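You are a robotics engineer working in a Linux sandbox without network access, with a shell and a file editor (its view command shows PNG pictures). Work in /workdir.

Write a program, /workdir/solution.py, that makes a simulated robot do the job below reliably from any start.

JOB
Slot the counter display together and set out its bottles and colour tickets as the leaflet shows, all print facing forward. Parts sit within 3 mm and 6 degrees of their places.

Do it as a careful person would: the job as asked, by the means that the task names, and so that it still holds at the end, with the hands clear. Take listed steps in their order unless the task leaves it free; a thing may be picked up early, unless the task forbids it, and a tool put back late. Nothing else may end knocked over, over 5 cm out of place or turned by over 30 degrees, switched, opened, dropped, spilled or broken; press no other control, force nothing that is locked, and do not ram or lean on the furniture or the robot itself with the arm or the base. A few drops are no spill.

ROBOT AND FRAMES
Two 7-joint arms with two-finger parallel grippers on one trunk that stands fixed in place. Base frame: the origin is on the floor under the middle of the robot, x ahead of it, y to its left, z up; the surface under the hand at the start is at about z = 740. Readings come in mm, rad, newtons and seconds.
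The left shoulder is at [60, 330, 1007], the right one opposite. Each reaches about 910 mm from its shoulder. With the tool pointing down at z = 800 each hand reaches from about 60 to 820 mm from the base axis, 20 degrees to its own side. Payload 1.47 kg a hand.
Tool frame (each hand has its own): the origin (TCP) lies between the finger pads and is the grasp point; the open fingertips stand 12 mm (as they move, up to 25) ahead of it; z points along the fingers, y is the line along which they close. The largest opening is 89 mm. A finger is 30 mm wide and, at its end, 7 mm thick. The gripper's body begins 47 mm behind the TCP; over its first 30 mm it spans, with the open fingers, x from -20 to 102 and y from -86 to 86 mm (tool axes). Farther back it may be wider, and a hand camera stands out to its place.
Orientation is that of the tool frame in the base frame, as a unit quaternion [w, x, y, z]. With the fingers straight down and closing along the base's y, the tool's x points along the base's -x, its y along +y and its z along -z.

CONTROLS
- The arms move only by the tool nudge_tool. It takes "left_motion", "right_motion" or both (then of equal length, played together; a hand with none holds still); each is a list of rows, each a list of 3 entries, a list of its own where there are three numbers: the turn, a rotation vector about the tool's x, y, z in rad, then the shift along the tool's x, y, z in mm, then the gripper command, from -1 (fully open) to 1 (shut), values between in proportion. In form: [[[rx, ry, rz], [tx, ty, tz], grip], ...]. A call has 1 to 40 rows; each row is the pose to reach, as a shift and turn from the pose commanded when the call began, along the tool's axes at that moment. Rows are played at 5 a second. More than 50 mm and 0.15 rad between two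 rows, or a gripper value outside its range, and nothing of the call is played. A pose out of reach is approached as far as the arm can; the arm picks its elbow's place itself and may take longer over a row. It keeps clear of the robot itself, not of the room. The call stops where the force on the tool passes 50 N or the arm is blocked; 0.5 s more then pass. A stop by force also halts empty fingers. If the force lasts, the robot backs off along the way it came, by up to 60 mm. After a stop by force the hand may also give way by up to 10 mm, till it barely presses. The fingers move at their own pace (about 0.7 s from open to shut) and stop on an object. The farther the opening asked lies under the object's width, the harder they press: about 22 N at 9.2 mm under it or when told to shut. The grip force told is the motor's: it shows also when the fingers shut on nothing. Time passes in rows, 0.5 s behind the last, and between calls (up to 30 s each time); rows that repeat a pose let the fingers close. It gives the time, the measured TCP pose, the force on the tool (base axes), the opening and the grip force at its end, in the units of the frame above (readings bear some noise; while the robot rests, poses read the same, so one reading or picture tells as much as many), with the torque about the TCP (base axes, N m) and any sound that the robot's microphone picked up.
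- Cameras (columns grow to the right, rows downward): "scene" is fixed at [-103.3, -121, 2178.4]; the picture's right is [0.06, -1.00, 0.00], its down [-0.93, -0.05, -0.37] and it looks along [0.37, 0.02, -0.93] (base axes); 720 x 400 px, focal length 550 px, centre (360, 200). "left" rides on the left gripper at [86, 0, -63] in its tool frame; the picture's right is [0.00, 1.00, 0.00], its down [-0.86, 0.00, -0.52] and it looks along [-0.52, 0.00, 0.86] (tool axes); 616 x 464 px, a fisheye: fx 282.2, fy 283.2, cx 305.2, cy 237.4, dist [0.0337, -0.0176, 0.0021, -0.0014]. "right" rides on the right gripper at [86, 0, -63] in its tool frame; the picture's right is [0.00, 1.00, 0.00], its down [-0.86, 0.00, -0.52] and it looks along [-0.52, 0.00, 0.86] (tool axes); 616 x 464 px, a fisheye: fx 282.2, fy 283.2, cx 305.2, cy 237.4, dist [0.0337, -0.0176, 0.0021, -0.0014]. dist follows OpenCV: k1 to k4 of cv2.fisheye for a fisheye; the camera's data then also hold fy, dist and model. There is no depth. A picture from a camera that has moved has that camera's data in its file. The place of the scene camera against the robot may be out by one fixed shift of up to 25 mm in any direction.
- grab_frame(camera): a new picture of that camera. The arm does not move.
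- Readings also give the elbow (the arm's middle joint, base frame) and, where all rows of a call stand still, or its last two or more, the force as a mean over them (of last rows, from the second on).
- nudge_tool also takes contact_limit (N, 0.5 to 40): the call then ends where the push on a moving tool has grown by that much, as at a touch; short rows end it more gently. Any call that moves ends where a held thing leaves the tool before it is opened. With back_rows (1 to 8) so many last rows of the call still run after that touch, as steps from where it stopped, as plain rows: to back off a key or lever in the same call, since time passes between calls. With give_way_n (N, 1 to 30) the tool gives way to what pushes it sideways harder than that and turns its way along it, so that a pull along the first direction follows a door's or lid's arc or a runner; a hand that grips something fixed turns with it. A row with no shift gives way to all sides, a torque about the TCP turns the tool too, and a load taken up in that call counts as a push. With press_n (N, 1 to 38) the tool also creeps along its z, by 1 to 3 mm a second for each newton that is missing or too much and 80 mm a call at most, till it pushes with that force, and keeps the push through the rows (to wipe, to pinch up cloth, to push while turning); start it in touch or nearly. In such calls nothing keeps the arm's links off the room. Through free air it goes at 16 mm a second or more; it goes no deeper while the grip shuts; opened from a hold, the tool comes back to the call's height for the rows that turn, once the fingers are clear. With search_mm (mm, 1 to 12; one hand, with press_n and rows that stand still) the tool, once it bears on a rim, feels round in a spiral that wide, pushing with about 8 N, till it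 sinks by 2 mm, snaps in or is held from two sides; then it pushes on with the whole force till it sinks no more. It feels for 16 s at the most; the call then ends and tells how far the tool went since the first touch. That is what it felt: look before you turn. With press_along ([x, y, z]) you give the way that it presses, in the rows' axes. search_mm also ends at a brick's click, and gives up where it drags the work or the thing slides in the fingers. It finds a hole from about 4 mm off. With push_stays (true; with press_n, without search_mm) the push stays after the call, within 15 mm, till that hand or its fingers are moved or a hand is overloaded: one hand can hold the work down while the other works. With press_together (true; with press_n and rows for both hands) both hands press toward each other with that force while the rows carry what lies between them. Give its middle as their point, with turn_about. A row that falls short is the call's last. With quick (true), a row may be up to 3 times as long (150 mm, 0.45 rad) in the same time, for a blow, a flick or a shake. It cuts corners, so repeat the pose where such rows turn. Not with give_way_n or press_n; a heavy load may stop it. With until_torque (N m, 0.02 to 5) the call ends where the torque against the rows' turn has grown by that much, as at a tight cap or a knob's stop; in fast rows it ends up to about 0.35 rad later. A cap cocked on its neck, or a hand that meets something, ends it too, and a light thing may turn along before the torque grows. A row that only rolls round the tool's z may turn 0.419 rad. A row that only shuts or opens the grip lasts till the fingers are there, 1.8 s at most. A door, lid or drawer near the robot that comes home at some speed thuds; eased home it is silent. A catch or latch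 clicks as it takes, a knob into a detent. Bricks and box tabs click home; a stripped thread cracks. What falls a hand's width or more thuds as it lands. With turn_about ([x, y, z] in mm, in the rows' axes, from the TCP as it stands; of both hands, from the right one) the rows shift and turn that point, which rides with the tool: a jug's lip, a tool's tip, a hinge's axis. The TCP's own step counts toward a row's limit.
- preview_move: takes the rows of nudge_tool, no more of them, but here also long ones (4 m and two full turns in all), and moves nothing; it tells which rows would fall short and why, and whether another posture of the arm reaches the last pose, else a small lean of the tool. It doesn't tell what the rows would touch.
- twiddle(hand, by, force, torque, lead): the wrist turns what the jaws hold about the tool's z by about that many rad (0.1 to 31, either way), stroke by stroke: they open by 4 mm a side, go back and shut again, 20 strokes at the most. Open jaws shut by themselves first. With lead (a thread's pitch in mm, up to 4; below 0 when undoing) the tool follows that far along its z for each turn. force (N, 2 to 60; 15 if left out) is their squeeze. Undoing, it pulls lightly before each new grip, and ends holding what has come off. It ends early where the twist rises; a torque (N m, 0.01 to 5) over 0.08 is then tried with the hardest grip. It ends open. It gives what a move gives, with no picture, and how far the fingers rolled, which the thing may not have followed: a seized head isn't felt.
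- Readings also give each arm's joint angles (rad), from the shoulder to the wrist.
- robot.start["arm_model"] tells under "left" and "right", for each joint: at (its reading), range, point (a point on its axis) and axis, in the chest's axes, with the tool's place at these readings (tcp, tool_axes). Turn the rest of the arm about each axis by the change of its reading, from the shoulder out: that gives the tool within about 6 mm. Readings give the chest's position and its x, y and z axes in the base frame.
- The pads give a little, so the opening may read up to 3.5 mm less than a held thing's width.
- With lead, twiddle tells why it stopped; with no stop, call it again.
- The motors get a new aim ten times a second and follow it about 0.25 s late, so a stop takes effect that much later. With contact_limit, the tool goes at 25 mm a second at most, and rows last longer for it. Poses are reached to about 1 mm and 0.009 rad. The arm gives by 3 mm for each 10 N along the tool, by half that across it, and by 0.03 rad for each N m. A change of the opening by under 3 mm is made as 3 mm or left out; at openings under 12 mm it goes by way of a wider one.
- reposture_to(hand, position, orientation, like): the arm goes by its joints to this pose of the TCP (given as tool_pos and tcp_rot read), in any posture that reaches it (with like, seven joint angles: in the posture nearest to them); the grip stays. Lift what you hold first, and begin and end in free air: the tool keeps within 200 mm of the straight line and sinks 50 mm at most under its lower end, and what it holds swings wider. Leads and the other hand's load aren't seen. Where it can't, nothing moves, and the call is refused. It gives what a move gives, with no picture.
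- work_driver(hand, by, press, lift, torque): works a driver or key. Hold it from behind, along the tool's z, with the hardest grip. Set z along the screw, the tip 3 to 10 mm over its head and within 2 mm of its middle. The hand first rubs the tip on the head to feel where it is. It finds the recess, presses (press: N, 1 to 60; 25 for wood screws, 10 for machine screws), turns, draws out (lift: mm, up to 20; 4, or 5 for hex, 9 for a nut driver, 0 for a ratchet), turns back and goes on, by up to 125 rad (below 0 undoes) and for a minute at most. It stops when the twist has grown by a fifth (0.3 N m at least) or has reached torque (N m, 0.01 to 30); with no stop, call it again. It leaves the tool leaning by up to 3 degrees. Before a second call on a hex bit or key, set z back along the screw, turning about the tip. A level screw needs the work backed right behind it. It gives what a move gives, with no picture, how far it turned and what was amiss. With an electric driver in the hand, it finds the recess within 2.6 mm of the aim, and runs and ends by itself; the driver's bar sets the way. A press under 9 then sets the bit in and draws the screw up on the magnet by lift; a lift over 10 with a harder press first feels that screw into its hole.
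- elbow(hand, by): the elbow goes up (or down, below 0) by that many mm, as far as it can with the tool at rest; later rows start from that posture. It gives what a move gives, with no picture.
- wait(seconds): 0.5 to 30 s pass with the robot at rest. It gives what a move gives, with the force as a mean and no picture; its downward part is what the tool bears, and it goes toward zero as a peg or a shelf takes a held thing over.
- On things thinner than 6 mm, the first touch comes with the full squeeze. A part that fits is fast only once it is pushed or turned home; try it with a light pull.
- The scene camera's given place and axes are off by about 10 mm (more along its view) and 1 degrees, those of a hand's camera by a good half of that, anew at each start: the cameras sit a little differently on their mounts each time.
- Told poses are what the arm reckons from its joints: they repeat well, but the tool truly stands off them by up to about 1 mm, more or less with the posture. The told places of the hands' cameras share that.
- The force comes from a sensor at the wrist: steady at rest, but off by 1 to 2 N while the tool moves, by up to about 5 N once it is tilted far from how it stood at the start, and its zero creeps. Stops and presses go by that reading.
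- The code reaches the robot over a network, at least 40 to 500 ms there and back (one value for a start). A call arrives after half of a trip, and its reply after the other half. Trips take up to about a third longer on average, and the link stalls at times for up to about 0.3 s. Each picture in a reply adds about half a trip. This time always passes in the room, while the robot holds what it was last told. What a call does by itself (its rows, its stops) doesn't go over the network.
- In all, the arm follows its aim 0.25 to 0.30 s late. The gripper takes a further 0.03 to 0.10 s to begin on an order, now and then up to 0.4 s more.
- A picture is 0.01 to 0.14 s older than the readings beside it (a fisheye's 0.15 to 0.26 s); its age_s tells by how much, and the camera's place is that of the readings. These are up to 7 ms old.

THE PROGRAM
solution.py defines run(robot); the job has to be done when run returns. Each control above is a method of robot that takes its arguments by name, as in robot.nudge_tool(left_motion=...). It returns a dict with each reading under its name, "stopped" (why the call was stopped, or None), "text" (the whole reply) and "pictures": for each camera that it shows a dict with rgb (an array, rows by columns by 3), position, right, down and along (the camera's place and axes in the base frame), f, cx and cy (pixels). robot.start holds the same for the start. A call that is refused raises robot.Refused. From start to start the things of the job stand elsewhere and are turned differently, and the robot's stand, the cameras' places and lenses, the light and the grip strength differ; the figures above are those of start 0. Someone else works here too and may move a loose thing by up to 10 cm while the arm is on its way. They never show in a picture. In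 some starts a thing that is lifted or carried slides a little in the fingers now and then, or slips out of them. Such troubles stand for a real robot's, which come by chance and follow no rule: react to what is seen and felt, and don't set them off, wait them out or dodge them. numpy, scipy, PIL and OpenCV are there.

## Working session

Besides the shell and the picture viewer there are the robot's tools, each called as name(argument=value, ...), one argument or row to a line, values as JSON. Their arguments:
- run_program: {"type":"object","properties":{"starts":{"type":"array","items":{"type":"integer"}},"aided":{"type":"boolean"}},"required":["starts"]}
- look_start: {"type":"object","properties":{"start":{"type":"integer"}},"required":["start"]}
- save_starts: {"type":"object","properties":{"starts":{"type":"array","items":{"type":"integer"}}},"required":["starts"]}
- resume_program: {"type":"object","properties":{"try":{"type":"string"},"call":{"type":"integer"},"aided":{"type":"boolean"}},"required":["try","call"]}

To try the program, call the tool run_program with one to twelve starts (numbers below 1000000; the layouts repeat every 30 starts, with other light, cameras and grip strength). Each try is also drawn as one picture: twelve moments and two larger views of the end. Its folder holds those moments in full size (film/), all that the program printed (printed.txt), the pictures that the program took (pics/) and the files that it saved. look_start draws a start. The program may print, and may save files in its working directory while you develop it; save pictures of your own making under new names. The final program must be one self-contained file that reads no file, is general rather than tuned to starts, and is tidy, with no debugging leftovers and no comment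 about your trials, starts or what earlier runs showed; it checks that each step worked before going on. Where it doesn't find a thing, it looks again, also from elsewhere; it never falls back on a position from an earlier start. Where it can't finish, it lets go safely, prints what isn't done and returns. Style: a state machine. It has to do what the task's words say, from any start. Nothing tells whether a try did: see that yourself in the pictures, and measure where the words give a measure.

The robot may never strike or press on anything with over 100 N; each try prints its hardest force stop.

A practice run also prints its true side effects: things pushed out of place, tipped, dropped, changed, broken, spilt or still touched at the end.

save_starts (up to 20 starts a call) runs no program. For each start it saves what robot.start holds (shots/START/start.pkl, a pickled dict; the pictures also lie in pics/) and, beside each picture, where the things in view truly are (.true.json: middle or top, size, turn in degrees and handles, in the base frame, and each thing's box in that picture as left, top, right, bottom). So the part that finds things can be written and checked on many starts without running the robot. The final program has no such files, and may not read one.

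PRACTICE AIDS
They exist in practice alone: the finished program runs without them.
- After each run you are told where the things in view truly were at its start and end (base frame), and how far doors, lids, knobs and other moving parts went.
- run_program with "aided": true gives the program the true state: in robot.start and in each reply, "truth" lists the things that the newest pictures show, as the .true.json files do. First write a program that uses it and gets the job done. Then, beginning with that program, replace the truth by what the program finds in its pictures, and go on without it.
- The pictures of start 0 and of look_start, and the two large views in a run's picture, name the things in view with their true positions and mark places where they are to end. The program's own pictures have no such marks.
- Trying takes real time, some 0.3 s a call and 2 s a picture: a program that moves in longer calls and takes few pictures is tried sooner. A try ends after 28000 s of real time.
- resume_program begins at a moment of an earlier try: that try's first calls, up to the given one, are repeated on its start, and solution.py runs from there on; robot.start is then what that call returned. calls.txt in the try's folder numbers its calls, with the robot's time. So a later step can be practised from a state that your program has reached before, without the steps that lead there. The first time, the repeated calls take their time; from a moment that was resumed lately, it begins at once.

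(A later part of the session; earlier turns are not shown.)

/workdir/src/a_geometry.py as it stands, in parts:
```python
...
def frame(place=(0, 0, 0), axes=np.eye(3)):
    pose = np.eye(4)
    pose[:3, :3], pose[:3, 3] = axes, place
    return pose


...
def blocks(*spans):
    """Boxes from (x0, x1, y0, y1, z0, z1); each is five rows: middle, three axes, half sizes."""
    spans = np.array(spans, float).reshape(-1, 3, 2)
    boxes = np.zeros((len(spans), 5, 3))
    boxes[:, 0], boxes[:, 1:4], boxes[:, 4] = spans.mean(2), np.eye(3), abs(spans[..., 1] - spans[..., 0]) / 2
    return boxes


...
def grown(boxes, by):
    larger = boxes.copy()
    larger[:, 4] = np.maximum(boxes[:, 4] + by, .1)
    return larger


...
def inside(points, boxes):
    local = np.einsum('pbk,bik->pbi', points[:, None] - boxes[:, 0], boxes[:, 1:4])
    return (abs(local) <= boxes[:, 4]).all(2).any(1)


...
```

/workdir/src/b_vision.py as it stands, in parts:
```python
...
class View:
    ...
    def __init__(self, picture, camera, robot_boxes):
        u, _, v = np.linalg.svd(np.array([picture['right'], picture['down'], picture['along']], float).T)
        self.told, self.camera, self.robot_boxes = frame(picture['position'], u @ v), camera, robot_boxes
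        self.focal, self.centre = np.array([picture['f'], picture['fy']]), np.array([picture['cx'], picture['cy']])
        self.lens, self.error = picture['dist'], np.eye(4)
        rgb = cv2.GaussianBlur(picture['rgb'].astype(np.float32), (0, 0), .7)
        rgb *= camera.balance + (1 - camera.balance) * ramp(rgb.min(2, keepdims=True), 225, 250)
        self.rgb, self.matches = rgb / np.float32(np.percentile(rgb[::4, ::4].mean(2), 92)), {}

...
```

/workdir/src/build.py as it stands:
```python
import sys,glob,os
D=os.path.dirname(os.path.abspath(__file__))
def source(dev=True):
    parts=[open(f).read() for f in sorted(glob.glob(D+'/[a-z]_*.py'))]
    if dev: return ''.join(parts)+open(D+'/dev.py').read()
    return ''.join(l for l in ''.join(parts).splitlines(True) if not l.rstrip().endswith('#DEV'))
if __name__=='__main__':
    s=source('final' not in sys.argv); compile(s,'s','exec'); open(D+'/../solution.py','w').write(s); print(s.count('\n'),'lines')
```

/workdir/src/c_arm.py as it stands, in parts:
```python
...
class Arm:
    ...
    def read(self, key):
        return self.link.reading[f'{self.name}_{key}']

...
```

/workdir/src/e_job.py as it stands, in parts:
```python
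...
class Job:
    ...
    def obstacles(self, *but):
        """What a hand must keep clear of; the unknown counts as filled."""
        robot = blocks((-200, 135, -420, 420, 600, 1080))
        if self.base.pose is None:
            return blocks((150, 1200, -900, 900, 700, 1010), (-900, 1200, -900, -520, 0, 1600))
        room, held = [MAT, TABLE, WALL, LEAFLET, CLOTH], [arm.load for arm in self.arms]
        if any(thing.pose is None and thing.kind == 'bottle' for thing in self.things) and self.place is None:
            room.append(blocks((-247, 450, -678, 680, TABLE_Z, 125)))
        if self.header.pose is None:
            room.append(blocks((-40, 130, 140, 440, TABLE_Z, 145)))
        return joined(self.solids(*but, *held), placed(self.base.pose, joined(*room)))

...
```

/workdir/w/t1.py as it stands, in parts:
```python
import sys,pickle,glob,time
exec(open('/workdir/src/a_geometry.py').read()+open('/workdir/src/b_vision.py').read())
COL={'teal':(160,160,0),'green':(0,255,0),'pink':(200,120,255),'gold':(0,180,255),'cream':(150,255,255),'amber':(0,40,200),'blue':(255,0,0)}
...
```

View /workdir/w/a.png

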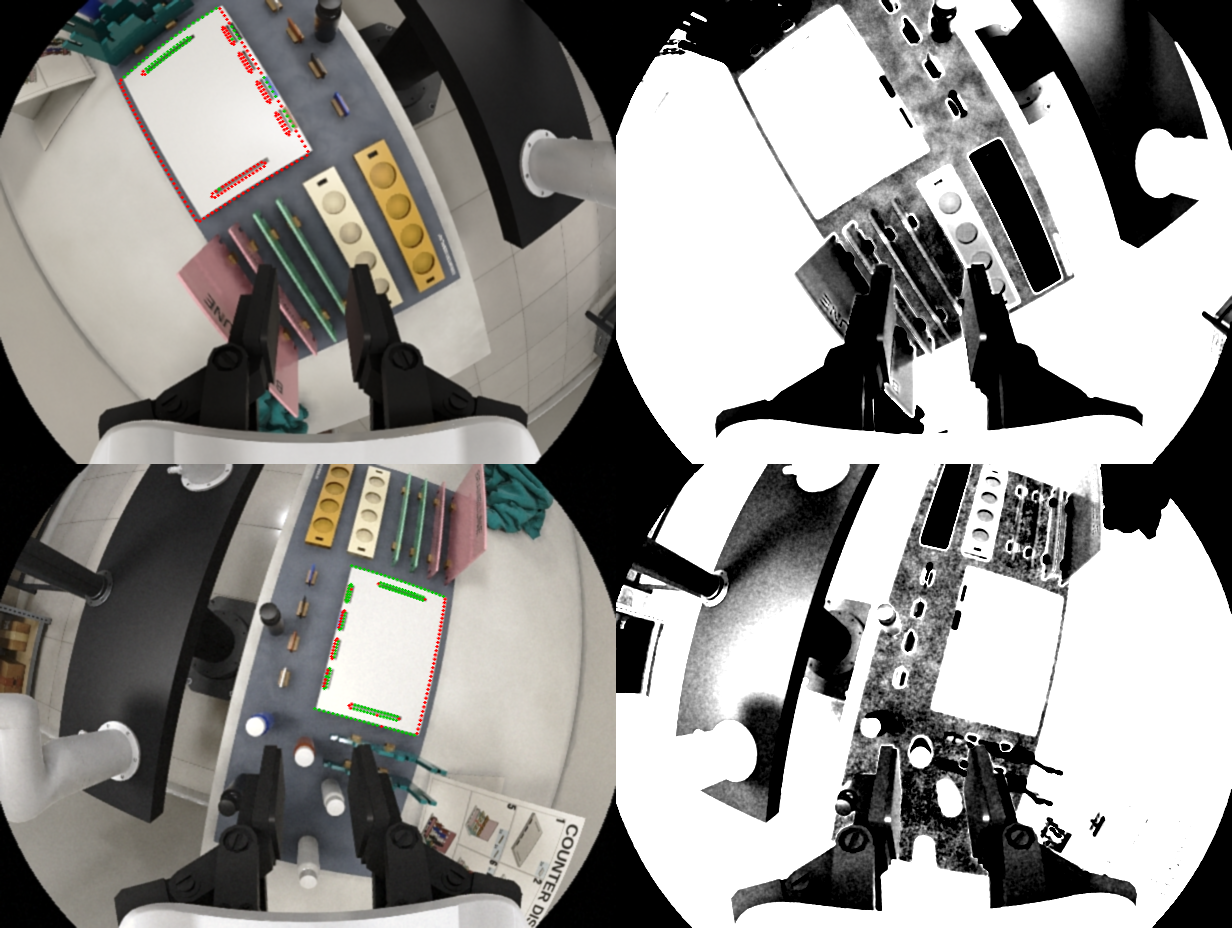

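```bash
cd /workdir; python - <<'E'
import re
p='src/b_vision.py'; s=open(p).read()
s=s.replace("""        self.told, self.camera, self.robot_boxes = frame(picture['position'], u @ v), camera, robot_boxes
""","""        self.told, self.camera = frame(picture['position'], u @ v), camera
        self.robot_boxes = np.array([box for box in robot_boxes if not inside(self.told[None, :3, 3], grown(box[None], 10))[0]])
""")
open(p,'w').write(s)
p='src/e_job.py'; s=open(p).read()
s=s.replace("        robot = blocks((-200, 135, -420, 420, 600, 1080))\n","")
open(p,'w').write(s)
E
python src/build.py
```

```text
1523 lines
```

run_program(
  starts=[0],
  aided=true,
)

```text
start 0: the program ran to its end; ended at 1553 s after 690 calls; force stops 36, the hardest at 77 N; side effects: none; picture: runs/013_start0/film.png
truly, at the start (base frame, mm): stepped side panel middle [552.0, -175.0, 819.0], turned -90.0 degrees; stepped side panel middle [552.0, -221.0, 819.0], turned -90.0 degrees; tall header sign middle [625.0, 285.0, 828.0], turned -90.0 degrees; low front sign middle [590.0, 285.0, 770.0], turned -90.0 degrees; cross rail middle [552.0, 285.0, 764.0], turned -90.0 degrees; cross rail middle [514.0, 285.0, 764.0], turned -90.0 degrees; cream display tier middle [448.0, 285.0, 754.0], turned -90.0 degrees; small dummy bottle middle [436.0, -205.0, 800.0], turned 144.0 degrees; small dummy bottle middle [358.0, -181.0, 800.0], turned -90.0 degrees; small dummy bottle middle [499.0, -267.0, 800.0], turned 12.0 degrees; small dummy bottle middle [334.0, -17.0, 800.0], turned 128.0 degrees; gold display tier middle [366.0, 285.0, 754.0], turned -90.0 degrees; tall dummy bottle middle [409.0, -408.0, 812.0], turned -12.0 degrees; tall dummy bottle middle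 [626.0, -328.0, 812.0], turned -16.0 degrees; tall dummy bottle middle [490.0, -390.0, 812.0], turned 96.0 degrees; tall dummy bottle middle [348.0, -301.0, 812.0], turned -115.0 degrees
truly, at the end (base frame, mm): stepped side panel middle [542.0, 107.0, 825.0], turned -90.0 degrees; stepped side panel middle [542.0, -117.0, 825.0], turned -90.0 degrees; tall header sign middle [609.0, -5.0, 930.0], turned -90.0 degrees; low front sign middle [472.0, -6.0, 790.0], turned -90.0 degrees; cross rail middle [582.0, -4.0, 820.0], turned -90.0 degrees; cross rail middle [522.0, -5.0, 784.0], turned -90.0 degrees; cream display tier middle [505.0, -5.0, 806.0], turned -90.0 degrees; small dummy bottle middle [436.0, -205.0, 800.0], turned 144.0 degrees; small dummy bottle middle [358.0, -181.0, 800.0], turned -90.0 degrees; small dummy bottle middle [499.0, -267.0, 800.0], turned 12.0 degrees; small dummy bottle middle [334.0, -17.0, 800.0], turned 128.0 degrees; gold display tier middle [366.0, 285.0, 754.0], turned -90.0 degrees; tall dummy bottle middle [409.0, -408.0, 812.0], turned -12.0 degrees; tall dummy bottle middle [626.0, -328.0, 812.0], turned -16.0 degrees; tall dummy bottle middle [490.0, -390.0, 812.0], turned 96.0 degrees; tall dummy bottle middle [348.0, -301.0, 812.0], turned -115.0 degrees
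: the right arm did not get through: stopped in row 22 (right hand): the force on the tool passed its limit at 63 N (the readings are from after the stop); the commanded pose is now the measured one
trouble: the right arm did not get through: stopped in row 22 (right hand): the force on the tool passed its limit at 63 N (the readings are from after the stop); the commanded pose is now the measured one
trouble: the right arm did not get through: stopped in row 22 (right hand): the force on the tool passed its limit at 62 N (the readings are from after the stop); the commanded pose is now the measured one
trouble: the right arm did not get through: stopped in row 22 (right hand): the force on the tool passed its limit at 67 N (the readings are from after the stop); the commanded pose is now the measured one
trouble: the right arm did not get through: stopped in row 22 (right hand): the force on the tool passed its limit at 71 N (the readings are from after the stop); the commanded pose is now the measured one
trouble: the right arm did not get through: stopped in row 22 (right hand): the force on the tool passed its limit at 66 N (the readings are from after the stop); the commanded pose is now the measured one
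trouble: the right arm did not get through: stopped in row 22 (right hand): the force on the tool passed its limit at 69 N (the readings are from after the stop); the commanded pose is now the measured one
trouble: the right arm did not get through: stopped in row 22 (right hand): the force on the tool passed its limit at 58 N (the readings are from after the stop); the commanded pose is now the measured one
trouble: the right arm did not get through: stopped in row 22 (right hand): the force on the tool passed its limit at 60 N (the readings are from after the stop); the commanded pose is now the measured one
trouble: the right arm did not get through: stopped in row 22 (right hand): the force on the tool passed its limit at 69 N (the readings are from after the stop); the commanded pose is now the measured one
trouble: the right arm did not get through: stopped in row 22 (right hand): the force on the tool passed its limit at 62 N (the readings are from after the stop); the commanded pose is now the measured one
not done: cream tier, gold tier, tall amber bottle, tall blue bottle, tall white bottle, tall black bottle, small amber bottle, small blue bottle, small white bottle, small black bottle, amber ticket, blue ticket, white ticket, black ticket
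```

```bash
cd /workdir; cut -c1-230 runs/013_start0/log.txt | head -150
```

```text
   1.4 #1 begin
  10.5 #7 base [0.95, 0.46, 0.23]
  10.5 #7 == survey  real 12
 105.8 #56 found left side panel [0.73] [  19.2 -170.   -17.9] r[ 0.2  0.  -0. ] err [-0.3  0.4 -0.3] tilt 0
 105.8 #56 found right side panel [0.57] [  19.4 -215.9  -18.2] r[0.1 0.  0.1] err [ 0.   0.6 -0.6] tilt 0
 105.8 #56 found middle rail [0.89] [-18.7 289.9 -18.3] r[ 0. -0. -0.] err [-0.8  0.6 -0. ] tilt 0
 105.8 #56 found rear rail [0.9] [ 19.7 290.1 -18. ] r[ 0.  -1.1 -0. ] err [-0.7  0.8  0.1] tilt 0
 105.8 #56 found front sign [0.94] [ 57.4 289.9 -17.8] r[ 0.  -0.2 -0. ] err [-0.8  0.6  0.3] tilt 0
 105.8 #56 found header sign [0.94] [ 95.9 290.3 -18.3] r[ 0.  -2.3 -0.1] err [-0.2  0.9 -0.3] tilt 2
 105.8 #56 found cream tier [0.84] [-84.6 289.9 -18.5] r[0. 0. 0.] err [-0.6  0.5 -0.2] tilt 0
 105.8 #56 found gold tier [0.83] [-166.6  290.1  -18.6] r[-0.2  0.  -0.1] err [-0.7  0.7 -0.1] tilt 0
 105.8 #56 found tall amber bottle [0.61, 0.17] [-124.1 -403.2  -17.9] r[-0.   0.1 -0. ] err [-0.3  0.3 -0.9] tilt 0
 105.8 #56 found tall blue bottle [0.88] [  93.4 -323.2  -17.6] r[-0.  0.  0.] err [ 0.   0.6 -0.9] tilt 0
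 105.8 #56 found tall white bottle [0.84] [ -42.8 -385.2  -18.3] r[0. 0. 0.] err [-0.1  0.4 -1.4] tilt 0
 105.8 #56 found tall black bottle [0.68] [-185.  -296.2  -18.4] r[-0.1 -0.   0. ] err [-0.4  0.4 -1.1] tilt 0
 105.8 #56 found small amber bottle [0.68] [ -97.1 -199.7  -17.7] r[0.1 0.  0. ] err [-0.6  0.8  0. ] tilt 0
 105.8 #56 found small blue bottle [0.84] [-174.9 -175.8  -17.8] r[ 0. -0. -0.] err [-0.5  0.6  0.2] tilt 0
 105.8 #56 found small white bottle [0.87] [ -33.7 -261.9  -17.5] r[ 0.  -0.1 -0. ] err [-0.3  0.7  0. ] tilt 0
 105.8 #56 found small black bottle [0.77] [-198.9  -11.8  -17.9] r[ 0.1 -0.1 -0. ] err [-0.7  0.6  0.2] tilt 0
 105.8 #56 found amber ticket [0.0, 0.0, 0.75] [-160.8  -31.9  -17.9] r[ 0.  -0.5 -0.6] 
 105.8 #56 found blue ticket [0.72] [-160.5   96.1  -17.7] r[ 0.  -1.3 -0.5] 
 105.8 #56 found white ticket [0.21, 0.7] [-161.6  -96.1  -17.9] r[0.  0.7 0.8] 
 105.8 #56 found black ticket [0.61] [-161.1   31.9  -18.3] r[ 0.   0.6 -0.1] 
 105.8 #56 cal 0.94 8 7 [532.22  -4.3  765.85] [1.5 2.3 0.9] [-2.3  5.6 -2.3 -2.7 -5.3 -0.1] [-3.8 -1.7 -5.4  0.  -5.1  5.1] view err [0.07 0.08 0.05 0.24 0.17 0.18]
 105.8 #56 == search  real 173
 105.8 #56 == approach left side panel real 173
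 105.8 #56 plan left side panel 99 [(np.float64(0.4), 'right', [20.0, 0.0, 85.0], -180, -180, 10, 0)]
 141.9 #60 f2 hover 1 0.62 moved [-0.1 -1.  -0.2] [-0.3  0.  -0.2] [  19.1 -171.   -18.1] r[-0.1 -0.  -0.2] err [-0.4 -0.2 -0.6] tilt 0
 149.4 #64 closed 6.1 6 [0.2, 0.9, -0.1]
 164.6 #73 f3 held 2 0.76 moved [-0.4 -0.7 -0.4] [-0.2  0.  -0.1] err [-0.3  0.5 -0. ] tilt 0
 172.2 #77   low 9.5 [0. 0. 0.] MET [-0.   0.4 11.8] [1. 1. 0.] [-0.1, 0.4, 0.6] [-0.04, -0.03, -0.01]
 174.0 #78   low 8.8 [0. 0. 0.] MET [-0.   0.3 11.8] [1. 1. 0.] [0.0, 0.5, 0.6] [-0.03, -0.04, 0.0]
 175.8 #80   low 13.0 [0.7 0.  0. ]  [ 0.8 -0.9 13.1] [1. 3. 0.] [-0.1, 0.4, -1.2] [-0.05, -0.02, -0.01]
 177.8 #81   low 8.8 [0.7 0.  0. ] MET [ 1.2 -0.  10.4] [-1.  3.  0.] [-0.5, -0.4, 0.0] [-0.06, -0.04, -0.01]
 179.8 #83   low 13.0 [-0.7  0.   0. ]  [-1.3 -0.1 11.8] [1. 3. 0.] [-0.1, 0.6, -1.2] [-0.08, -0.02, -0.01]
 181.3 #84   low 8.8 [-0.7  0.   0. ]  [-0.2 -0.2  9.9] [-1.  3.  0.] [0.0, 0.1, -0.6] [-0.04, 0.0, 0.0]
 182.9 #85   low 2 [-0.7  0.   0. ]  [-0.1 -0.1  1.6] [-1. -3.  0.] [0.6, -0.6, -1.3] [-0.03, -0.08, 0.0]
 184.8 #86   low -2.5 [-0.7  0.   0. ] MET [-0.2 -0.3 -0.2] [-1. -1. -2.] [1.6, 0.1, 0.2] [0.01, 0.03, -0.01]
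 185.9 #88 f4 held 1 0.78 moved [-0.  -0.1 -0.4] [ 0.   0.  -0.1] err [-0.  -0.7 -0.7] tilt 0
 194.7 #95 f5 inspect 2 0.75 moved [-0.1  0.4  0.1] [-0.   0.1 -0.1] [  8.7 112.  -12.6] r[-0.1  0.1 -0.2] err [-1.  -0.2 -0.6] tilt 0
 194.7 #95 misfit 0.64 0.25
 194.7 #95 == approach right side panel real 285
 194.7 #95 plan right side panel 69 [(np.float64(0.1), 'right', [20.0, 0.0, 73.0], -180, -180, 10, 0)]
 199.6 #98 f6 hover 1 0.54 moved [-0.5 -0.5 -0.2] [-0.   0.1 -0.2] [  18.9 -216.4  -18.3] r[ 0.1  0.1 -0.1] err [-0.4  0.1 -0.8] tilt 0
 207.4 #102 closed 6.1 6 [0.1, 0.3, -0.3]
 233.3 #113 f7 held 2 0.69 moved [ 0.1 -0.2  1.2] [-0.1 -0.1 -0.1] err [-0.6  0.1 -0.3] tilt 0
 243.9 #119   low -2.5 [0. 0. 0.] MET [ 0.4 -0.1  0.2] [ 3. -3.  2.] [-0.1, -0.2, -0.1] [-0.01, -0.09, 0.0]
 245.1 #121 f8 held 1 0.78 moved [-0.1 -0.2 -0.5] [-0.  0. -0.] err [-0.4  0.2 -0.6] tilt 0
 253.9 #128 f9 inspect 2 0.68 moved [-0.2 -0.4 -0.1] [-0.5  0.3 -0.4] [   9.1 -112.7  -12.4] r[-0.4  0.1 -0.3] err [-0.3  0.4 -0.7] tilt 0
 253.9 #128 misfit 0.52 0.42
 253.9 #128 == approach middle rail real 378
 253.9 #128 plan middle rail 576 [(np.float64(0.5), 'left', [0.0, 0.0, 35.0], 90, 90, 0, 0)]
 265.2 #133 f10 hover 1 0.94 moved [-0.2 -1.1 -0. ] [-0.  -0.1 -0. ] [-18.9 288.9 -18.3] r[-0.  -0.2 -0.1] err [-1.  -0.5 -0. ] tilt 0
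 272.3 #137 closed 4.0 4 [-0.3, 0.3, 0.4]
 294.1 #147 f11 held 2 0.83 moved [-0.3  0.8  0.3] [-0.1 -0.2 -0.1] err [-0.4  0.4  0. ] tilt 0 l:0.3 r:-0.4
 308.2 #155   low -2.5 [0. 0. 0.] MET [0.4 0.7 0.3] [-1.  1. -1.] [-0.3, 0.3, 0.0] [-0.02, -0.07, 0.01]
 309.3 #157 f12 held 1 0.7 moved [-0.1 -0.  -1.7] [-0.9 -0.  -0.1] err [-0.8  0.6 -2. ] tilt 0 l:0.3 r:-0.3
 317.1 #164 f13 inspect 2 0.89 moved [-0.6 -0.3  1.2] [0.8 0.5 0.1] [-11.7   0.3   1.4] r[-0.2  0.5  0. ] err [-1.3  0.1 -0.7] tilt 0 l:-0.3 r:-0.2
 317.1 #164 misfit 0.72 0.54
 317.1 #164 == approach rear rail real 472
 317.1 #164 plan rear rail 546 [(np.float64(0.7), 'left', [0.0, -15.0, 35.0], -90, -90, 0, 0)]
 328.9 #168 f14 hover 1 0.84 moved [-0.2 -0.9  0. ] [-0.   0.7 -0. ] [ 19.4 289.1 -18.1] r[-0.  -0.4 -0. ] err [-0.7 -0.1  0.2] tilt 0
 335.9 #172 closed 4.0 4 [-0.1, 0.3, 0.4]
 366.1 #182 f15 held 2 0.9 moved [ 0.1  1.  -1. ] [ 0.2 -0.3  0.1] err [-0.5 -0.1 -0.4] tilt 0 l:0.2 r:-0.2
 380.2 #190   low -2.5 [0. 0. 0.] MET [0.6 0.  0.4] [ 1.  1. -0.] [-0.1, 0.1, 0.7] [0.09, -0.02, 0.02]
 381.4 #192 f16 held 1 0.78 moved [-0.3  1.   4.8] [4.1 0.  0. ] err [-0.7  0.7  4.5] tilt 1 l:0.2 r:-0.1
 381.4 #192 TROUBLE the rear rail is not down in its seat
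 381.4 #192 == recover rear rail real 574
 411.6 #204 f17 held 2 0.89 moved [ 0.4 -1.6 -4.3] [-4.2 -0.2 -0.1] err [-0.5  0.8 -0.1] tilt 4 l:0.4 r:-0.1
 425.8 #212   low -2.5 [0. 0. 0.] MET [0.2 0.4 0.3] [1. 3. 1.] [-0.1, 0.8, 0.4] [0.01, -0.02, 0.01]
 427.0 #214 f18 held 1 0.76 moved [-0.2  0.1  1. ] [ 0.3 -0.  -0.1] err [-0.9  0.3  0.6] tilt 1 l:0.4 r:-0.0
 434.7 #221 f19 inspect 2 0.93 moved [-0.2  0.  -0.7] [-0.1 -0.4  0. ] [48.5  0.8 38.2] r[ 0.3 -0.2  0.1] err [-0.2  0.4 -0. ] tilt 0 l:0.7 r:0.0
 434.7 #221 misfit 0.79 0.36
 434.7 #221 == approach header sign real 671
 434.7 #221 plan header sign 518 [(np.float64(0.0), 'left', [0.0, 0.0, 145.0], 90, 90, 0, 0)]
 446.5 #225 f20 hover 1 0.78 moved [-0.4  0.4 -0. ] [0. 0. 0.] [ 95.5 290.6 -18.4] r[ 0.  -2.3 -0.1] err [-0.5  1.3 -0.4] tilt 2
 453.9 #229 closed 4.0 4 [0.0, 0.3, 0.2]
 475.6 #239 f21 held 2 0.9 moved [ 0.2  0.8 -0. ] [ 0.6 -0.3  0.1] err [-0.7  0.6  0. ] tilt 1
 482.2 #243   low 7.5 [0. 0. 0.] MET [ 0.   0.3 11.3] [-5.  2.  1.] [0.3, 0.4, -2.0] [-0.05, -0.01, 0.0]
 483.8 #244   low 8.3 [0. 0. 0.] MET [-0.   0.9 10.8] [-3. -1.  1.] [-0.3, 0.5, -2.3] [-0.12, 0.02, 0.03]
 485.8 #246   low 12.5 [0.7 0.  0. ]  [ 0.7 -0.  12.7] [-1. -2.  1.] [0.1, 0.6, -2.1] [-0.09, 0.01, 0.01]
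 487.6 #247   low 8.3 [0.7 0.  0. ] MET [ 0.9 -0.2 10.9] [-3. -1. -2.] [0.2, 0.7, -2.0] [-0.09, 0.01, 0.01]
 489.6 #249   low 12.5 [-0.7  0.   0. ]  [-1.1  0.3 13.5] [-4. -2. -2.] [-0.1, 0.7, -1.5] [-0.09, -0.01, 0.02]
 491.3 #250   low 8.3 [-0.7  0.   0. ] MET [ 0.6  0.2 10.9] [-1. -2. -2.] [-0.2, 0.8, -0.3] [-0.08, -0.03, 0.0]
 493.4 #252   low 12.5 [0.  0.  0.4]  [-0.5 -0.2 13.3] [6. 7. 8.] [-0.2, 0.6, -2.2] [-0.09, -0.05, 0.02]
 495.1 #253   low 8.3 [0.  0.  0.4] MET [-0.6  0.1 11.4] [6. 7. 8.] [0.2, 0.7, -2.1] [-0.1, 0.02, 0.02]
 497.2 #255   low 12.5 [ 0.   0.  -0.4]  [ 0.4  0.2 12.4] [ -3.  -1. -10.] [0.2, 0.9, -1.8] [-0.14, 0.03, 0.01]
 499.0 #256   low 8.3 [ 0.   0.  -0.4] MET [-0.1 -0.  10.9] [ -3.  -1. -10.] [0.1, 0.9, -2.1] [-0.15, 0.0, 0.02]
 501.0 #258   low 12.5 [1.4 0.  0. ]  [ 1.   0.1 12.9] [-3. -1. -0.] [-0.1, 0.7, -2.0] [-0.1, -0.02, 0.01]
 502.7 #259   low 8.3 [1.4 0.  0. ] MET [ 1.9  0.1 10.9] [-3. -1. -0.] [0.1, 0.7, -0.8] [-0.2, -0.01, 0.02]
 504.7 #261   low 12.5 [-1.4  0.   0. ]  [-1.4 -0.3 13.7] [-3. -1. -0.] [0.0, 1.0, -1.8] [-0.14, -0.02, 0.02]
 506.5 #262   low 8.3 [-1.4  0.   0. ] MET [-1.4  0.1 11.1] [-1.  0. -2.] [0.0, 0.8, -2.0] [-0.11, -0.01, 0.02]
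 508.6 #264   low 12.5 [0.  0.  0.7]  [-0.2 -0.1 12.8] [-3. -1. 16.] [-0.1, 0.8, -2.2] [-0.12, -0.03, 0.01]
 510.3 #265   low 8.3 [0.  0.  0.7] MET [-0.2  1.  10.7] [-1.  0. 16.] [0.3, 0.9, -2.0] [-0.12, 0.03, 0.01]
 512.3 #267   low 12.5 [ 0.   0.  -0.7]  [-0.2  0.  12.5] [  6.  -1. -13.] [0.0, 0.7, -1.9] [-0.1, -0.01, 0.01]
 514.0 #268   low 8.3 [ 0.   0.  -0.7] MET [-0.2  0.5 11.5] [  7.   0. -13.] [0.3, 0.9, -1.8] [-0.17, 0.02, 0.02]
 515.8 #270   low 12.5 [2.1 0.  0. ]  [ 0.3  0.8 12.3] [-1.  0.  4.] [0.0, 0.7, -2.1] [-0.1, 0.0, 0.01]
 517.5 #271   low 8.3 [2.1 0.  0. ] MET [ 1.6  0.3 10.7] [-1.  0.  4.] [0.0, 1.2, -1.3] [-0.17, -0.03, 0.02]
 519.7 #273   low 12.5 [-2.1  0.   0. ]  [-1.8  0.2 12.2] [-3. -1.  4.] [0.2, 1.0, -2.0] [-0.15, 0.02, 0.01]
 521.4 #274   low 8.3 [-2.1  0.   0. ] MET [-2.1  0.6 11.1] [-1.  0.  4.] [0.2, 0.7, -1.9] [-0.1, 0.02, 0.02]
 521.4 #274 TROUBLE the header sign does not go in
 521.4 #274 == recover header sign real 804
 548.1 #285 f22 held 2 0.93 moved [-0.9  0.1  0.4] [0.1 0.3 0. ] err [-0.4  0.2  0.3] tilt 0
 554.9 #289   low 7.5 [0. 0. 0.] MET [-0.6  0.3 11.5] [-0. -2. -2.] [0.2, 1.0, -1.8] [-0.14, 0.02, 0.01]
 556.5 #290   low 8.5 [0. 0. 0.] MET [ 1.2  0.4 11.1] [ 1. -3. -2.] [0.1, 0.8, 0.5] [0.02, 0.06, 0.03]
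 558.5 #292   low 12.7 [0.7 0.  0. ]  [ 0.6  0.1 13. ] [-2. -3. -2.] [0.3, 1.1, -1.9] [-0.17, 0.04, 0.01]
 560.3 #293   low 8.5 [0.7 0.  0. ] MET [ 0.8 -0.  11. ] [-2. -3. -4.] [0.3, 0.9, -1.8] [-0.13, 0.03, 0.01]
 562.4 #295   low 12.7 [-0.7  0.   0. ]  [-0.6 -0.  13.3] [-2.  5.  7.] [0.1, 0.9, -2.0] [-0.13, 0.0, 0.01]
 564.1 #296   low 8.5 [-0.7  0.   0. ] MET [-0.7  0.3 11. ] [-0.  7.  7.] [-0.1, 0.9, -2.1] [-0.14, -0.03, 0.02]
 566.1 #298   low 12.7 [0.  0.  0.4]  [ 0.3  0.4 12.6] [-2. -3.  7.] [-0.2, 0.7, -2.0] [-0.09, -0.03, 0.01]
 567.7 #299   low 8.5 [0.  0.  0.4] MET [-0.   0.4 11.1] [-2. -3.  7.] [0.0, 0.9, -2.0] [-0.12, -0.01, 0.01]
 569.7 #301   low 12.7 [ 0.   0.  -0.4]  [ 0.2  0.8 13.1] [ -0.  -2. -10.] [0.1, 0.8, -1.9] [-0.12, 0.01, 0.01]
 571.7 #302   low 8.5 [ 0.   0.  -0.4] MET [-0.2 -0.4 11.1] [  1.  -0. -10.] [0.1, 0.8, -1.5] [-0.09, 0.04, 0.02]
 573.7 #304   low 12.7 [1.4 0.  0. ]  [ 1.4 -0.6 13.5] [-0. -2. -2.] [0.2, 0.8, -1.9] [-0.11, 0.02, 0.01]
 575.5 #305   low 8.5 [1.4 0.  0. ] MET [ 1.  -0.1 10.7] [-2. -0. -2.] [0.0, 0.6, -2.1] [-0.09, -0.01, 0.01]
 577.7 #307   low 12.7 [-1.4  0.   0. ]  [-1.4  1.  13. ] [-0. -2. -2.] [0.0, 0.9, -2.0] [-0.12, -0.01, 0.01]
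 579.3 #308   low 8.5 [-1.4  0.   0. ] MET [-1.6 -0.  11.2] [-2. -0. -2.] [0.0, 0.6, -2.2] [-0.09, -0.01, 0.01]
 581.3 #310   low 12.7 [0.  0.  0.7]  [ 0.5  0.1 13.4] [ 1. -0. 15.] [-0.1, 1.0, -2.0] [-0.14, -0.03, 0.01]
 583.1 #311   low 8.5 [0.  0.  0.7] MET [-0.3 -0.1 11.1] [ 1. -0. 15.] [0.0, 0.7, -1.9] [-0.1, -0.01, 0.02]
 585.1 #313   low 12.7 [ 0.   0.  -0.7]  [-0.1  0.1 13.2] [  1.  -1. -16.] [-0.2, 0.8, -2.1] [-0.12, -0.04, 0.0]
 587.0 #314   low 8.5 [ 0.   0.  -0.7] MET [-0.  -0.1 11.1] [ -0.   1. -13.] [-0.1, 0.8, -2.1] [-0.12, -0.03, 0.01]
 589.2 #316   low 12.7 [2.1 0.  0. ]  [ 2.8 -0.3 12.9] [ 1. -0. -2.] [-0.1, 0.7, -2.1] [-0.11, -0.03, 0.01]
 590.9 #317   low 8.5 [2.1 0.  0. ] MET [ 1.5 -0.4 11.4] [-0.  1. -2.] [-0.2, 0.7, -1.8] [-0.09, -0.05, 0.02]
 593.1 #319   low 12.7 [-2.1  0.   0. ]  [-2.2  0.5 12.4] [ 1. -0. -2.] [-0.4, 0.8, -2.0] [-0.11, -0.05, 0.01]
 594.8 #320   low 8.5 [-2.1  0.   0. ] MET [-2.2 -0.5 11.3] [-0.  1. -2.] [0.0, 0.6, -1.7] [-0.08, -0.02, 0.01]
 594.8 #320 TROUBLE the header sign does not go in
 594.8 #320 == recover header sign real 911
 621.6 #331 f23 held 2 0.93 moved [ 0.2 -0.1  0.4] [ 0.1 -0.1 -0. ] err [-0.3  0.5  0.2] tilt 0
 628.3 #335   low 7.5 [0. 0. 0.] MET [ 0.2 -0.4 11.4] [ 2. -1.  2.] [-0.1, 0.8, -1.6] [-0.13, -0.03, 0.02]
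 629.9 #336   low 8.4 [0. 0. 0.] MET [ 0.5 -0.1 11.3] [ 2. -1.  1.] [-0.4, 0.5, -1.5] [-0.07, -0.06, 0.02]
 631.7 #338   low 12.6 [0.7 0.  0. ]  [ 0.4  0.5 12.8] [ 5. -1.  2.] [-0.3, 0.7, -1.7] [-0.11, -0.07, 0.01]
 633.4 #339   low 8.4 [0.7 0.  0. ] MET [ 0.5 -0.  11.2] [ 2. -1.  2.] [-0.3, 0.8, -2.0] [-0.12, -0.05, 0.01]
 635.5 #341   low 12.6 [-0.7  0.   0. ]  [-1.3  0.1 13.5] [ 2. -1.  1.] [0.0, 0.5, -2.0] [-0.07, 0.0, 0.01]
 637.1 #342   low 8.4 [-0.7  0.   0. ] MET [-1.3  0.2 11.4] [ 5. -1.  1.] [0.0, 0.9, -2.0] [-0.11, -0.01, 0.01]
 639.1 #344   low 12.6 [0.  0.  0.4]  [-0.2 -0.7 12.1] [-4. -1.  1.] [0.0, 0.8, -1.9] [-0.11, 0.0, 0.01]
 640.8 #345   low 8.4 [0.  0.  0.4]  [-0.2  0.3  7.8] [-4. -1.  1.] [-0.4, 0.6, -1.6] [-0.08, -0.09, 0.02]
 642.1 #346   low 2 [0.  0.  0.4]  [0.1 0.3 3.2] [-4. -1.  1.] [-0.3, 0.8, -1.6] [-0.11, -0.06, 0.01]
 644.1 #347   low -2.5 [0.  0.  0.4] MET [0.2 0.4 0.9] [-4. -1.  1.] [-0.3, 0.6, -1.3] [-0.03, -0.05, 0.02]
 645.2 #349 f24 held 1 0.89 moved [ 0.2 -0.7 -0. ] [-0. -0.  0.] err [-0.6  0.7  0.2] tilt 0
 654.0 #356 f25 inspect 2 0.86 moved [-0.9  0.4 -0.9] [ 0.4 -0.1 -0. ] [-18.5 290.1 -18. ] r[ 0.1 -0.2  0. ] err [-0.7  0.5  0.3] tilt 0
 654.0 #356 misfit 0.79 0.22
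 654.0 #356 == approach front sign real 999
 654.0 #356 plan front sign 466 [(np.float64(0.2), 'left', [0.0, 0.0, 37.0], 90, 90, 0, 0)]
 667.2 #361 f26 hover 1 0.85 moved [-0.1 -1.3 -0. ] [-0.   0.1 -0. ] [ 57.3 288.6 -17.9] r[ 0.  -0.2 -0.1] err [-0.8 -0.7  0.3] tilt 0
 674.1 #365 closed 4.0 4 [-0.4, 0.6, 0.3]
 696.6 #375 f27 held 2 0.85 moved [-0.2  1.8 -0. ] [ 0. -0. -0.] err [-0.5  0.2  0.1] tilt 0 l:0.7 r:-0.1
 711.1 #383   low -2.5 [0. 0. 0.] MET [ 0.5 -1.1 -0.3] [ 0. -1.  4.] [-0.3, 0.7, 0.7] [0.01, -0.02, 0.04]
 712.3 #385 f28 held 1 0.76 moved [ 0.1  0.1 -2.8] [-1.6 -0.1 -0.1] err [ 0.   1.5 -3.1] tilt 0 l:0.0 r:-0.0
 720.1 #392 f29 inspect 2 0.78 moved [-1.1 -0.2  3.4] [1.6 0.7 0.1] [-61.3  -0.9   2.3] r[0.  0.5 0.2] err [-0.8 -0.3  0.3] tilt 0 l:-0.1 r:-0.1
 720.1 #392 misfit 0.94 0.24
```

View /workdir/runs/013_start0/film.png

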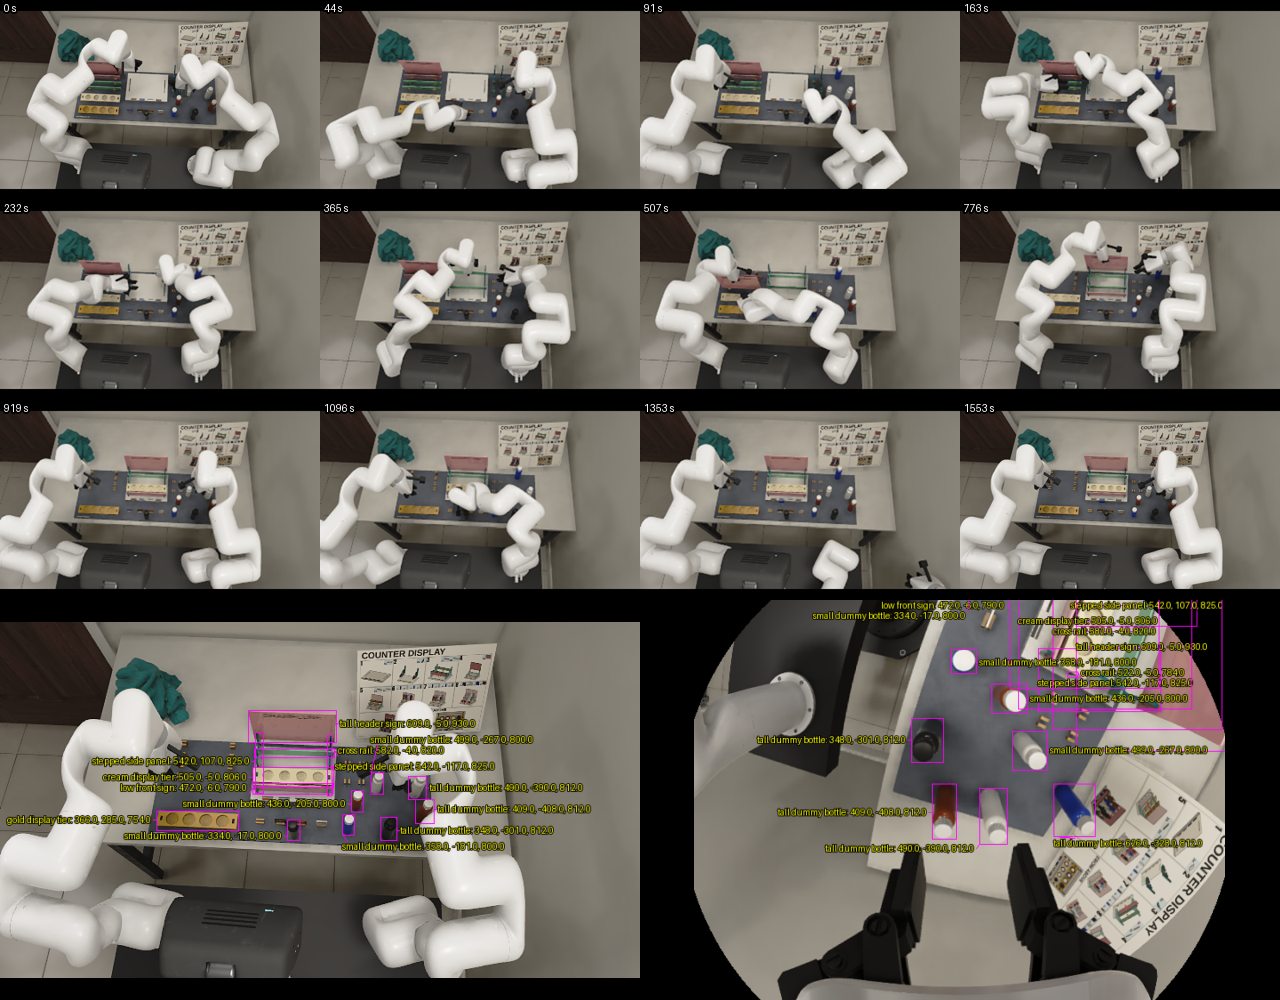

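```bash
cd /workdir; cut -c1-200 runs/013_start0/log.txt | sed -n 151,215p; grep -n "passed" runs/013_start0/calls.log | head -2 | cut -c1-250; grep -B6 -m1 "passed" runs/013_start0/calls.log | cut -c1-200
```

```text
 720.1 #392 == approach header sign real 1096
 720.1 #392 plan header sign 617 [(np.float64(0.1), 'left', [0.0, 2.0, 132.0], 90, 90, 10, 0)]
 727.5 #395 f30 hover 1 0.78 moved [ 0.7 -0.  -0. ] [ 0.  -0.3 -0.1] [-17.8 290.1 -18. ] r[ 0.1 -0.5 -0.1] err [-0.4  0.5  0.3] tilt 0
 734.5 #399 closed 4.0 4 [0.2, 0.3, 0.1]
 762.3 #410 f31 held 2 0.92 moved [-0.8 -0.5 -0.3] [-0.   0.3  0.1] err [ 0.2 -0.  -0.3] tilt 0 l:0.5 r:-0.0
 777.9 #418   low -2.5 [0. 0. 0.] MET [-0.1 -0.3 -0.5] [0. 3. 4.] [-0.1, 0.6, -1.2] [-0.09, -0.03, 0.03]
 779.1 #420 f32 held 1 0.9 moved [-0.4 -0.   0.6] [ 0.   0.2 -0.1] err [-0.2  0.6  0.3] tilt 0 l:0.9 r:0.1
 787.9 #427 f33 inspect 2 0.78 moved [-0.6 -0.1 -0.7] [-0.1 -0.3 -0.2] [75.4 -0.  84.1] r[-0.   0.1  0.2] err [-1.1  0.6 -0.3] tilt 0 l:1.0 r:0.0
 787.9 #427 misfit 1.06 0.18
 787.9 #427 == approach cream tier real 1199
 787.9 #427 plan cream tier 48 [(np.float64(2.1), 'left', [16.0, 26.0, 30.0], 90, 90, 0, 0)]
 796.2 #430 f34 hover 1 0.83 moved [-0.5  0.1  0.2] [ 0.1  0.  -0.1] [-85.2 290.3 -18.5] r[ 0.1  0.  -0. ] err [-1.1  0.6  0. ] tilt 0
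 803.1 #434 closed 16.3 17.0 [-0.6, 1.3, 2.0]
 836.8 #447 f35 held 3 0.91 moved [-1.3  0.2 -1.3] [ 0.1  0.3 -0.1] err [-0.5  0.5 -0.9] tilt 0 l:0.9 r:0.1
 847.6 #453   low -2.5 [0. 0. 0.] MET [ 0.3  0.1 -0.6] [ 0. -1. -5.] [0.3, 1.0, 0.0] [-0.14, 0.03, 0.01]
 848.7 #455 f36 held 1 0.77 moved [ 0.3  1.5 -3. ] [ 0.  -0.   0.2] err [-0.3  2.  -3.8] tilt 0 l:0.9 r:0.1
 856.5 #462 f37 inspect 2 0.68 moved [-0.7  1.5 -2.1] [ 0.4 -1.9 -0.1] [-30.1   2.9  29.4] r[ 0.4 -1.9  0.2] err [-1.2  3.4 -5.8] tilt 0 l:0.8 r:0.2
 856.5 #462 misfit 7.94 0.17
 856.5 #462 == approach cream tier real 1295
 856.5 #462 plan cream tier 64 [(np.float64(0.3), 'left', [16.0, 26.0, 30.0], 90, 90, 0, 0)]
 862.6 #466 f38 hover 1 0.05 moved [ 0.1 -4.7 -1. ] [-0.7  0.1 -0.6] [-29.9  -1.9  28.4] r[-0.3 -1.8 -0.5] err [-1.  -1.2 -6.6] tilt 0
 862.6 #466 == search cream tier real 1301
 875.4 #475 found cream tier [0.0] None
 899.0 #484 found cream tier [0.0] None
 931.9 #494 found cream tier [0.06] None
 963.8 #500 found cream tier [0.0] None
 963.8 #500 == approach gold tier real 1461
 963.8 #500 plan gold tier 56 []
 963.8 #500 TROUBLE there is no way to grasp the gold tier
 963.8 #500 == recover gold tier real 1461
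 989.9 #502 == approach gold tier real 1482
 989.9 #502 plan gold tier 56 []
 989.9 #502 TROUBLE there is no way to grasp the gold tier
 989.9 #502 == recover gold tier real 1482
 992.2 #504 == approach gold tier real 1484
 992.2 #504 plan gold tier 56 []
 992.2 #504 TROUBLE there is no way to grasp the gold tier
 992.2 #504 == recover gold tier real 1484
 994.5 #506 == approach gold tier real 1486
 994.5 #506 plan gold tier 56 []
 994.5 #506 TROUBLE there is no way to grasp the gold tier
 994.5 #506 == recover gold tier real 1486
 996.8 #508 == approach gold tier real 1488
 996.8 #508 plan gold tier 56 []
 996.8 #508 TROUBLE there is no way to grasp the gold tier
 996.8 #508 == recover gold tier real 1488
 999.1 #510 == approach gold tier real 1490
 999.1 #510 plan gold tier 56 []
 999.1 #510 TROUBLE there is no way to grasp the gold tier
 999.1 #510 == recover gold tier real 1490
1001.5 #512 == approach gold tier real 1492
1001.5 #512 plan gold tier 56 []
1001.5 #512 TROUBLE there is no way to grasp the gold tier
1001.5 #512 == recover gold tier real 1492
1003.8 #514 == approach amber ticket real 1494
1003.8 #514 plan amber ticket 23 []
1003.8 #514 TROUBLE there is no way to grasp the amber ticket
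1003.8 #514 == recover amber ticket real 1494
1006.1 #516 == approach amber ticket real 1496
1006.1 #516 plan amber ticket 23 []
1006.1 #516 TROUBLE there is no way to grasp the amber ticket
1006.1 #516 == recover amber ticket real 1496
1008.4 #518 == approach amber ticket real 1498
1008.4 #518 plan amber ticket 23 []
1008.4 #518 TROUBLE there is no way to grasp the amber ticket
408:579 1122.7 nudge_tool right 22 None [-17.6, -619.8, 1060.2] [-0.421, -1.319, -0.925, 2.166, -0.52, 1.775, -1.278] [-209.0, -256.2, 1110.1] F [2.0, 3.2, -0.4] [-0.07, 0.03, 0.14] 40.3 stopped in row 22 (right hand): the force on the tool passed it
411:582 1134.5 nudge_tool right 22 None [-12.9, -620.6, 1060.7] [-0.412, -1.307, -0.927, 2.164, -0.511, 1.773, -1.29] [-208.9, -259.0, 1114.0] F [1.0, 3.5, 1.9] [-0.17, 0.05, 0.07] 38.1 stopped in row 22 (right hand): the force on the tool passed its
573 1098.9 nudge_tool left 9 None [389.7, 279.7, 1091.8] [0.834, -0.574, -0.492, 2.133, -0.255, 1.527, -1.497] [-2.1, 436.1, 1278.0] F [0.2, 0.6, 0.3] [-0.08, 0.02, 0.02] 24.0 None
574 1100.6 reposture_to left 0 None [389.6, 279.3, 1092.3] [0.169, -0.485, -0.012, 2.14, -0.007, 1.487, -1.761] [-29.1, 345.9, 1291.0] F [0.3, 0.9, 0.6] [-0.12, 0.05, 0.02] 24.0 None
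575 1108.3 nudge_tool right 33 None [123.3, -429.2, 1057.0] [-0.101, -1.398, -0.422, 2.524, -0.23, 1.977, -1.613] [-220.9, -323.2, 1105.0] F [-0.4, -0.6, 0.4] [0.09, -0.04, -0.01] 45.1 None
576 1111.7 nudge_tool right 16 None [12.4, -578.9, 1056.3] [-0.267, -1.326, -0.873, 2.173, -0.496, 1.979, -1.515] [-217.0, -296.1, 1109.9] F [-0.5, -0.6, 0.0] [0.1, -0.06, 0.01] 45.1 stopped in row 10
577 1112.8 nudge_tool left 2 None [389.6, 280.0, 1092.5] [0.173, -0.485, -0.016, 2.14, -0.009, 1.487, -1.761] [-29.1, 345.9, 1291.0] F [0.5, 1.0, 0.3] [-0.14, 0.07, 0.02] 24.0 None
578 1117.1 nudge_tool right 17 None [390.1, -279.2, 1092.0] [0.452, -0.499, -0.223, 2.138, -0.105, 1.494, -1.655] [-20.0, -382.1, 1289.0] F [-0.2, -0.6, -0.2] [0.1, -0.03, -0.01] 45.1 None
579 1122.7 nudge_tool right 22 None [-17.6, -619.8, 1060.2] [-0.421, -1.319, -0.925, 2.166, -0.52, 1.775, -1.278] [-209.0, -256.2, 1110.1] F [2.0, 3.2, -0.4] [-0.07, 0.03, 0.14] 40.3 stopped in row 22
```

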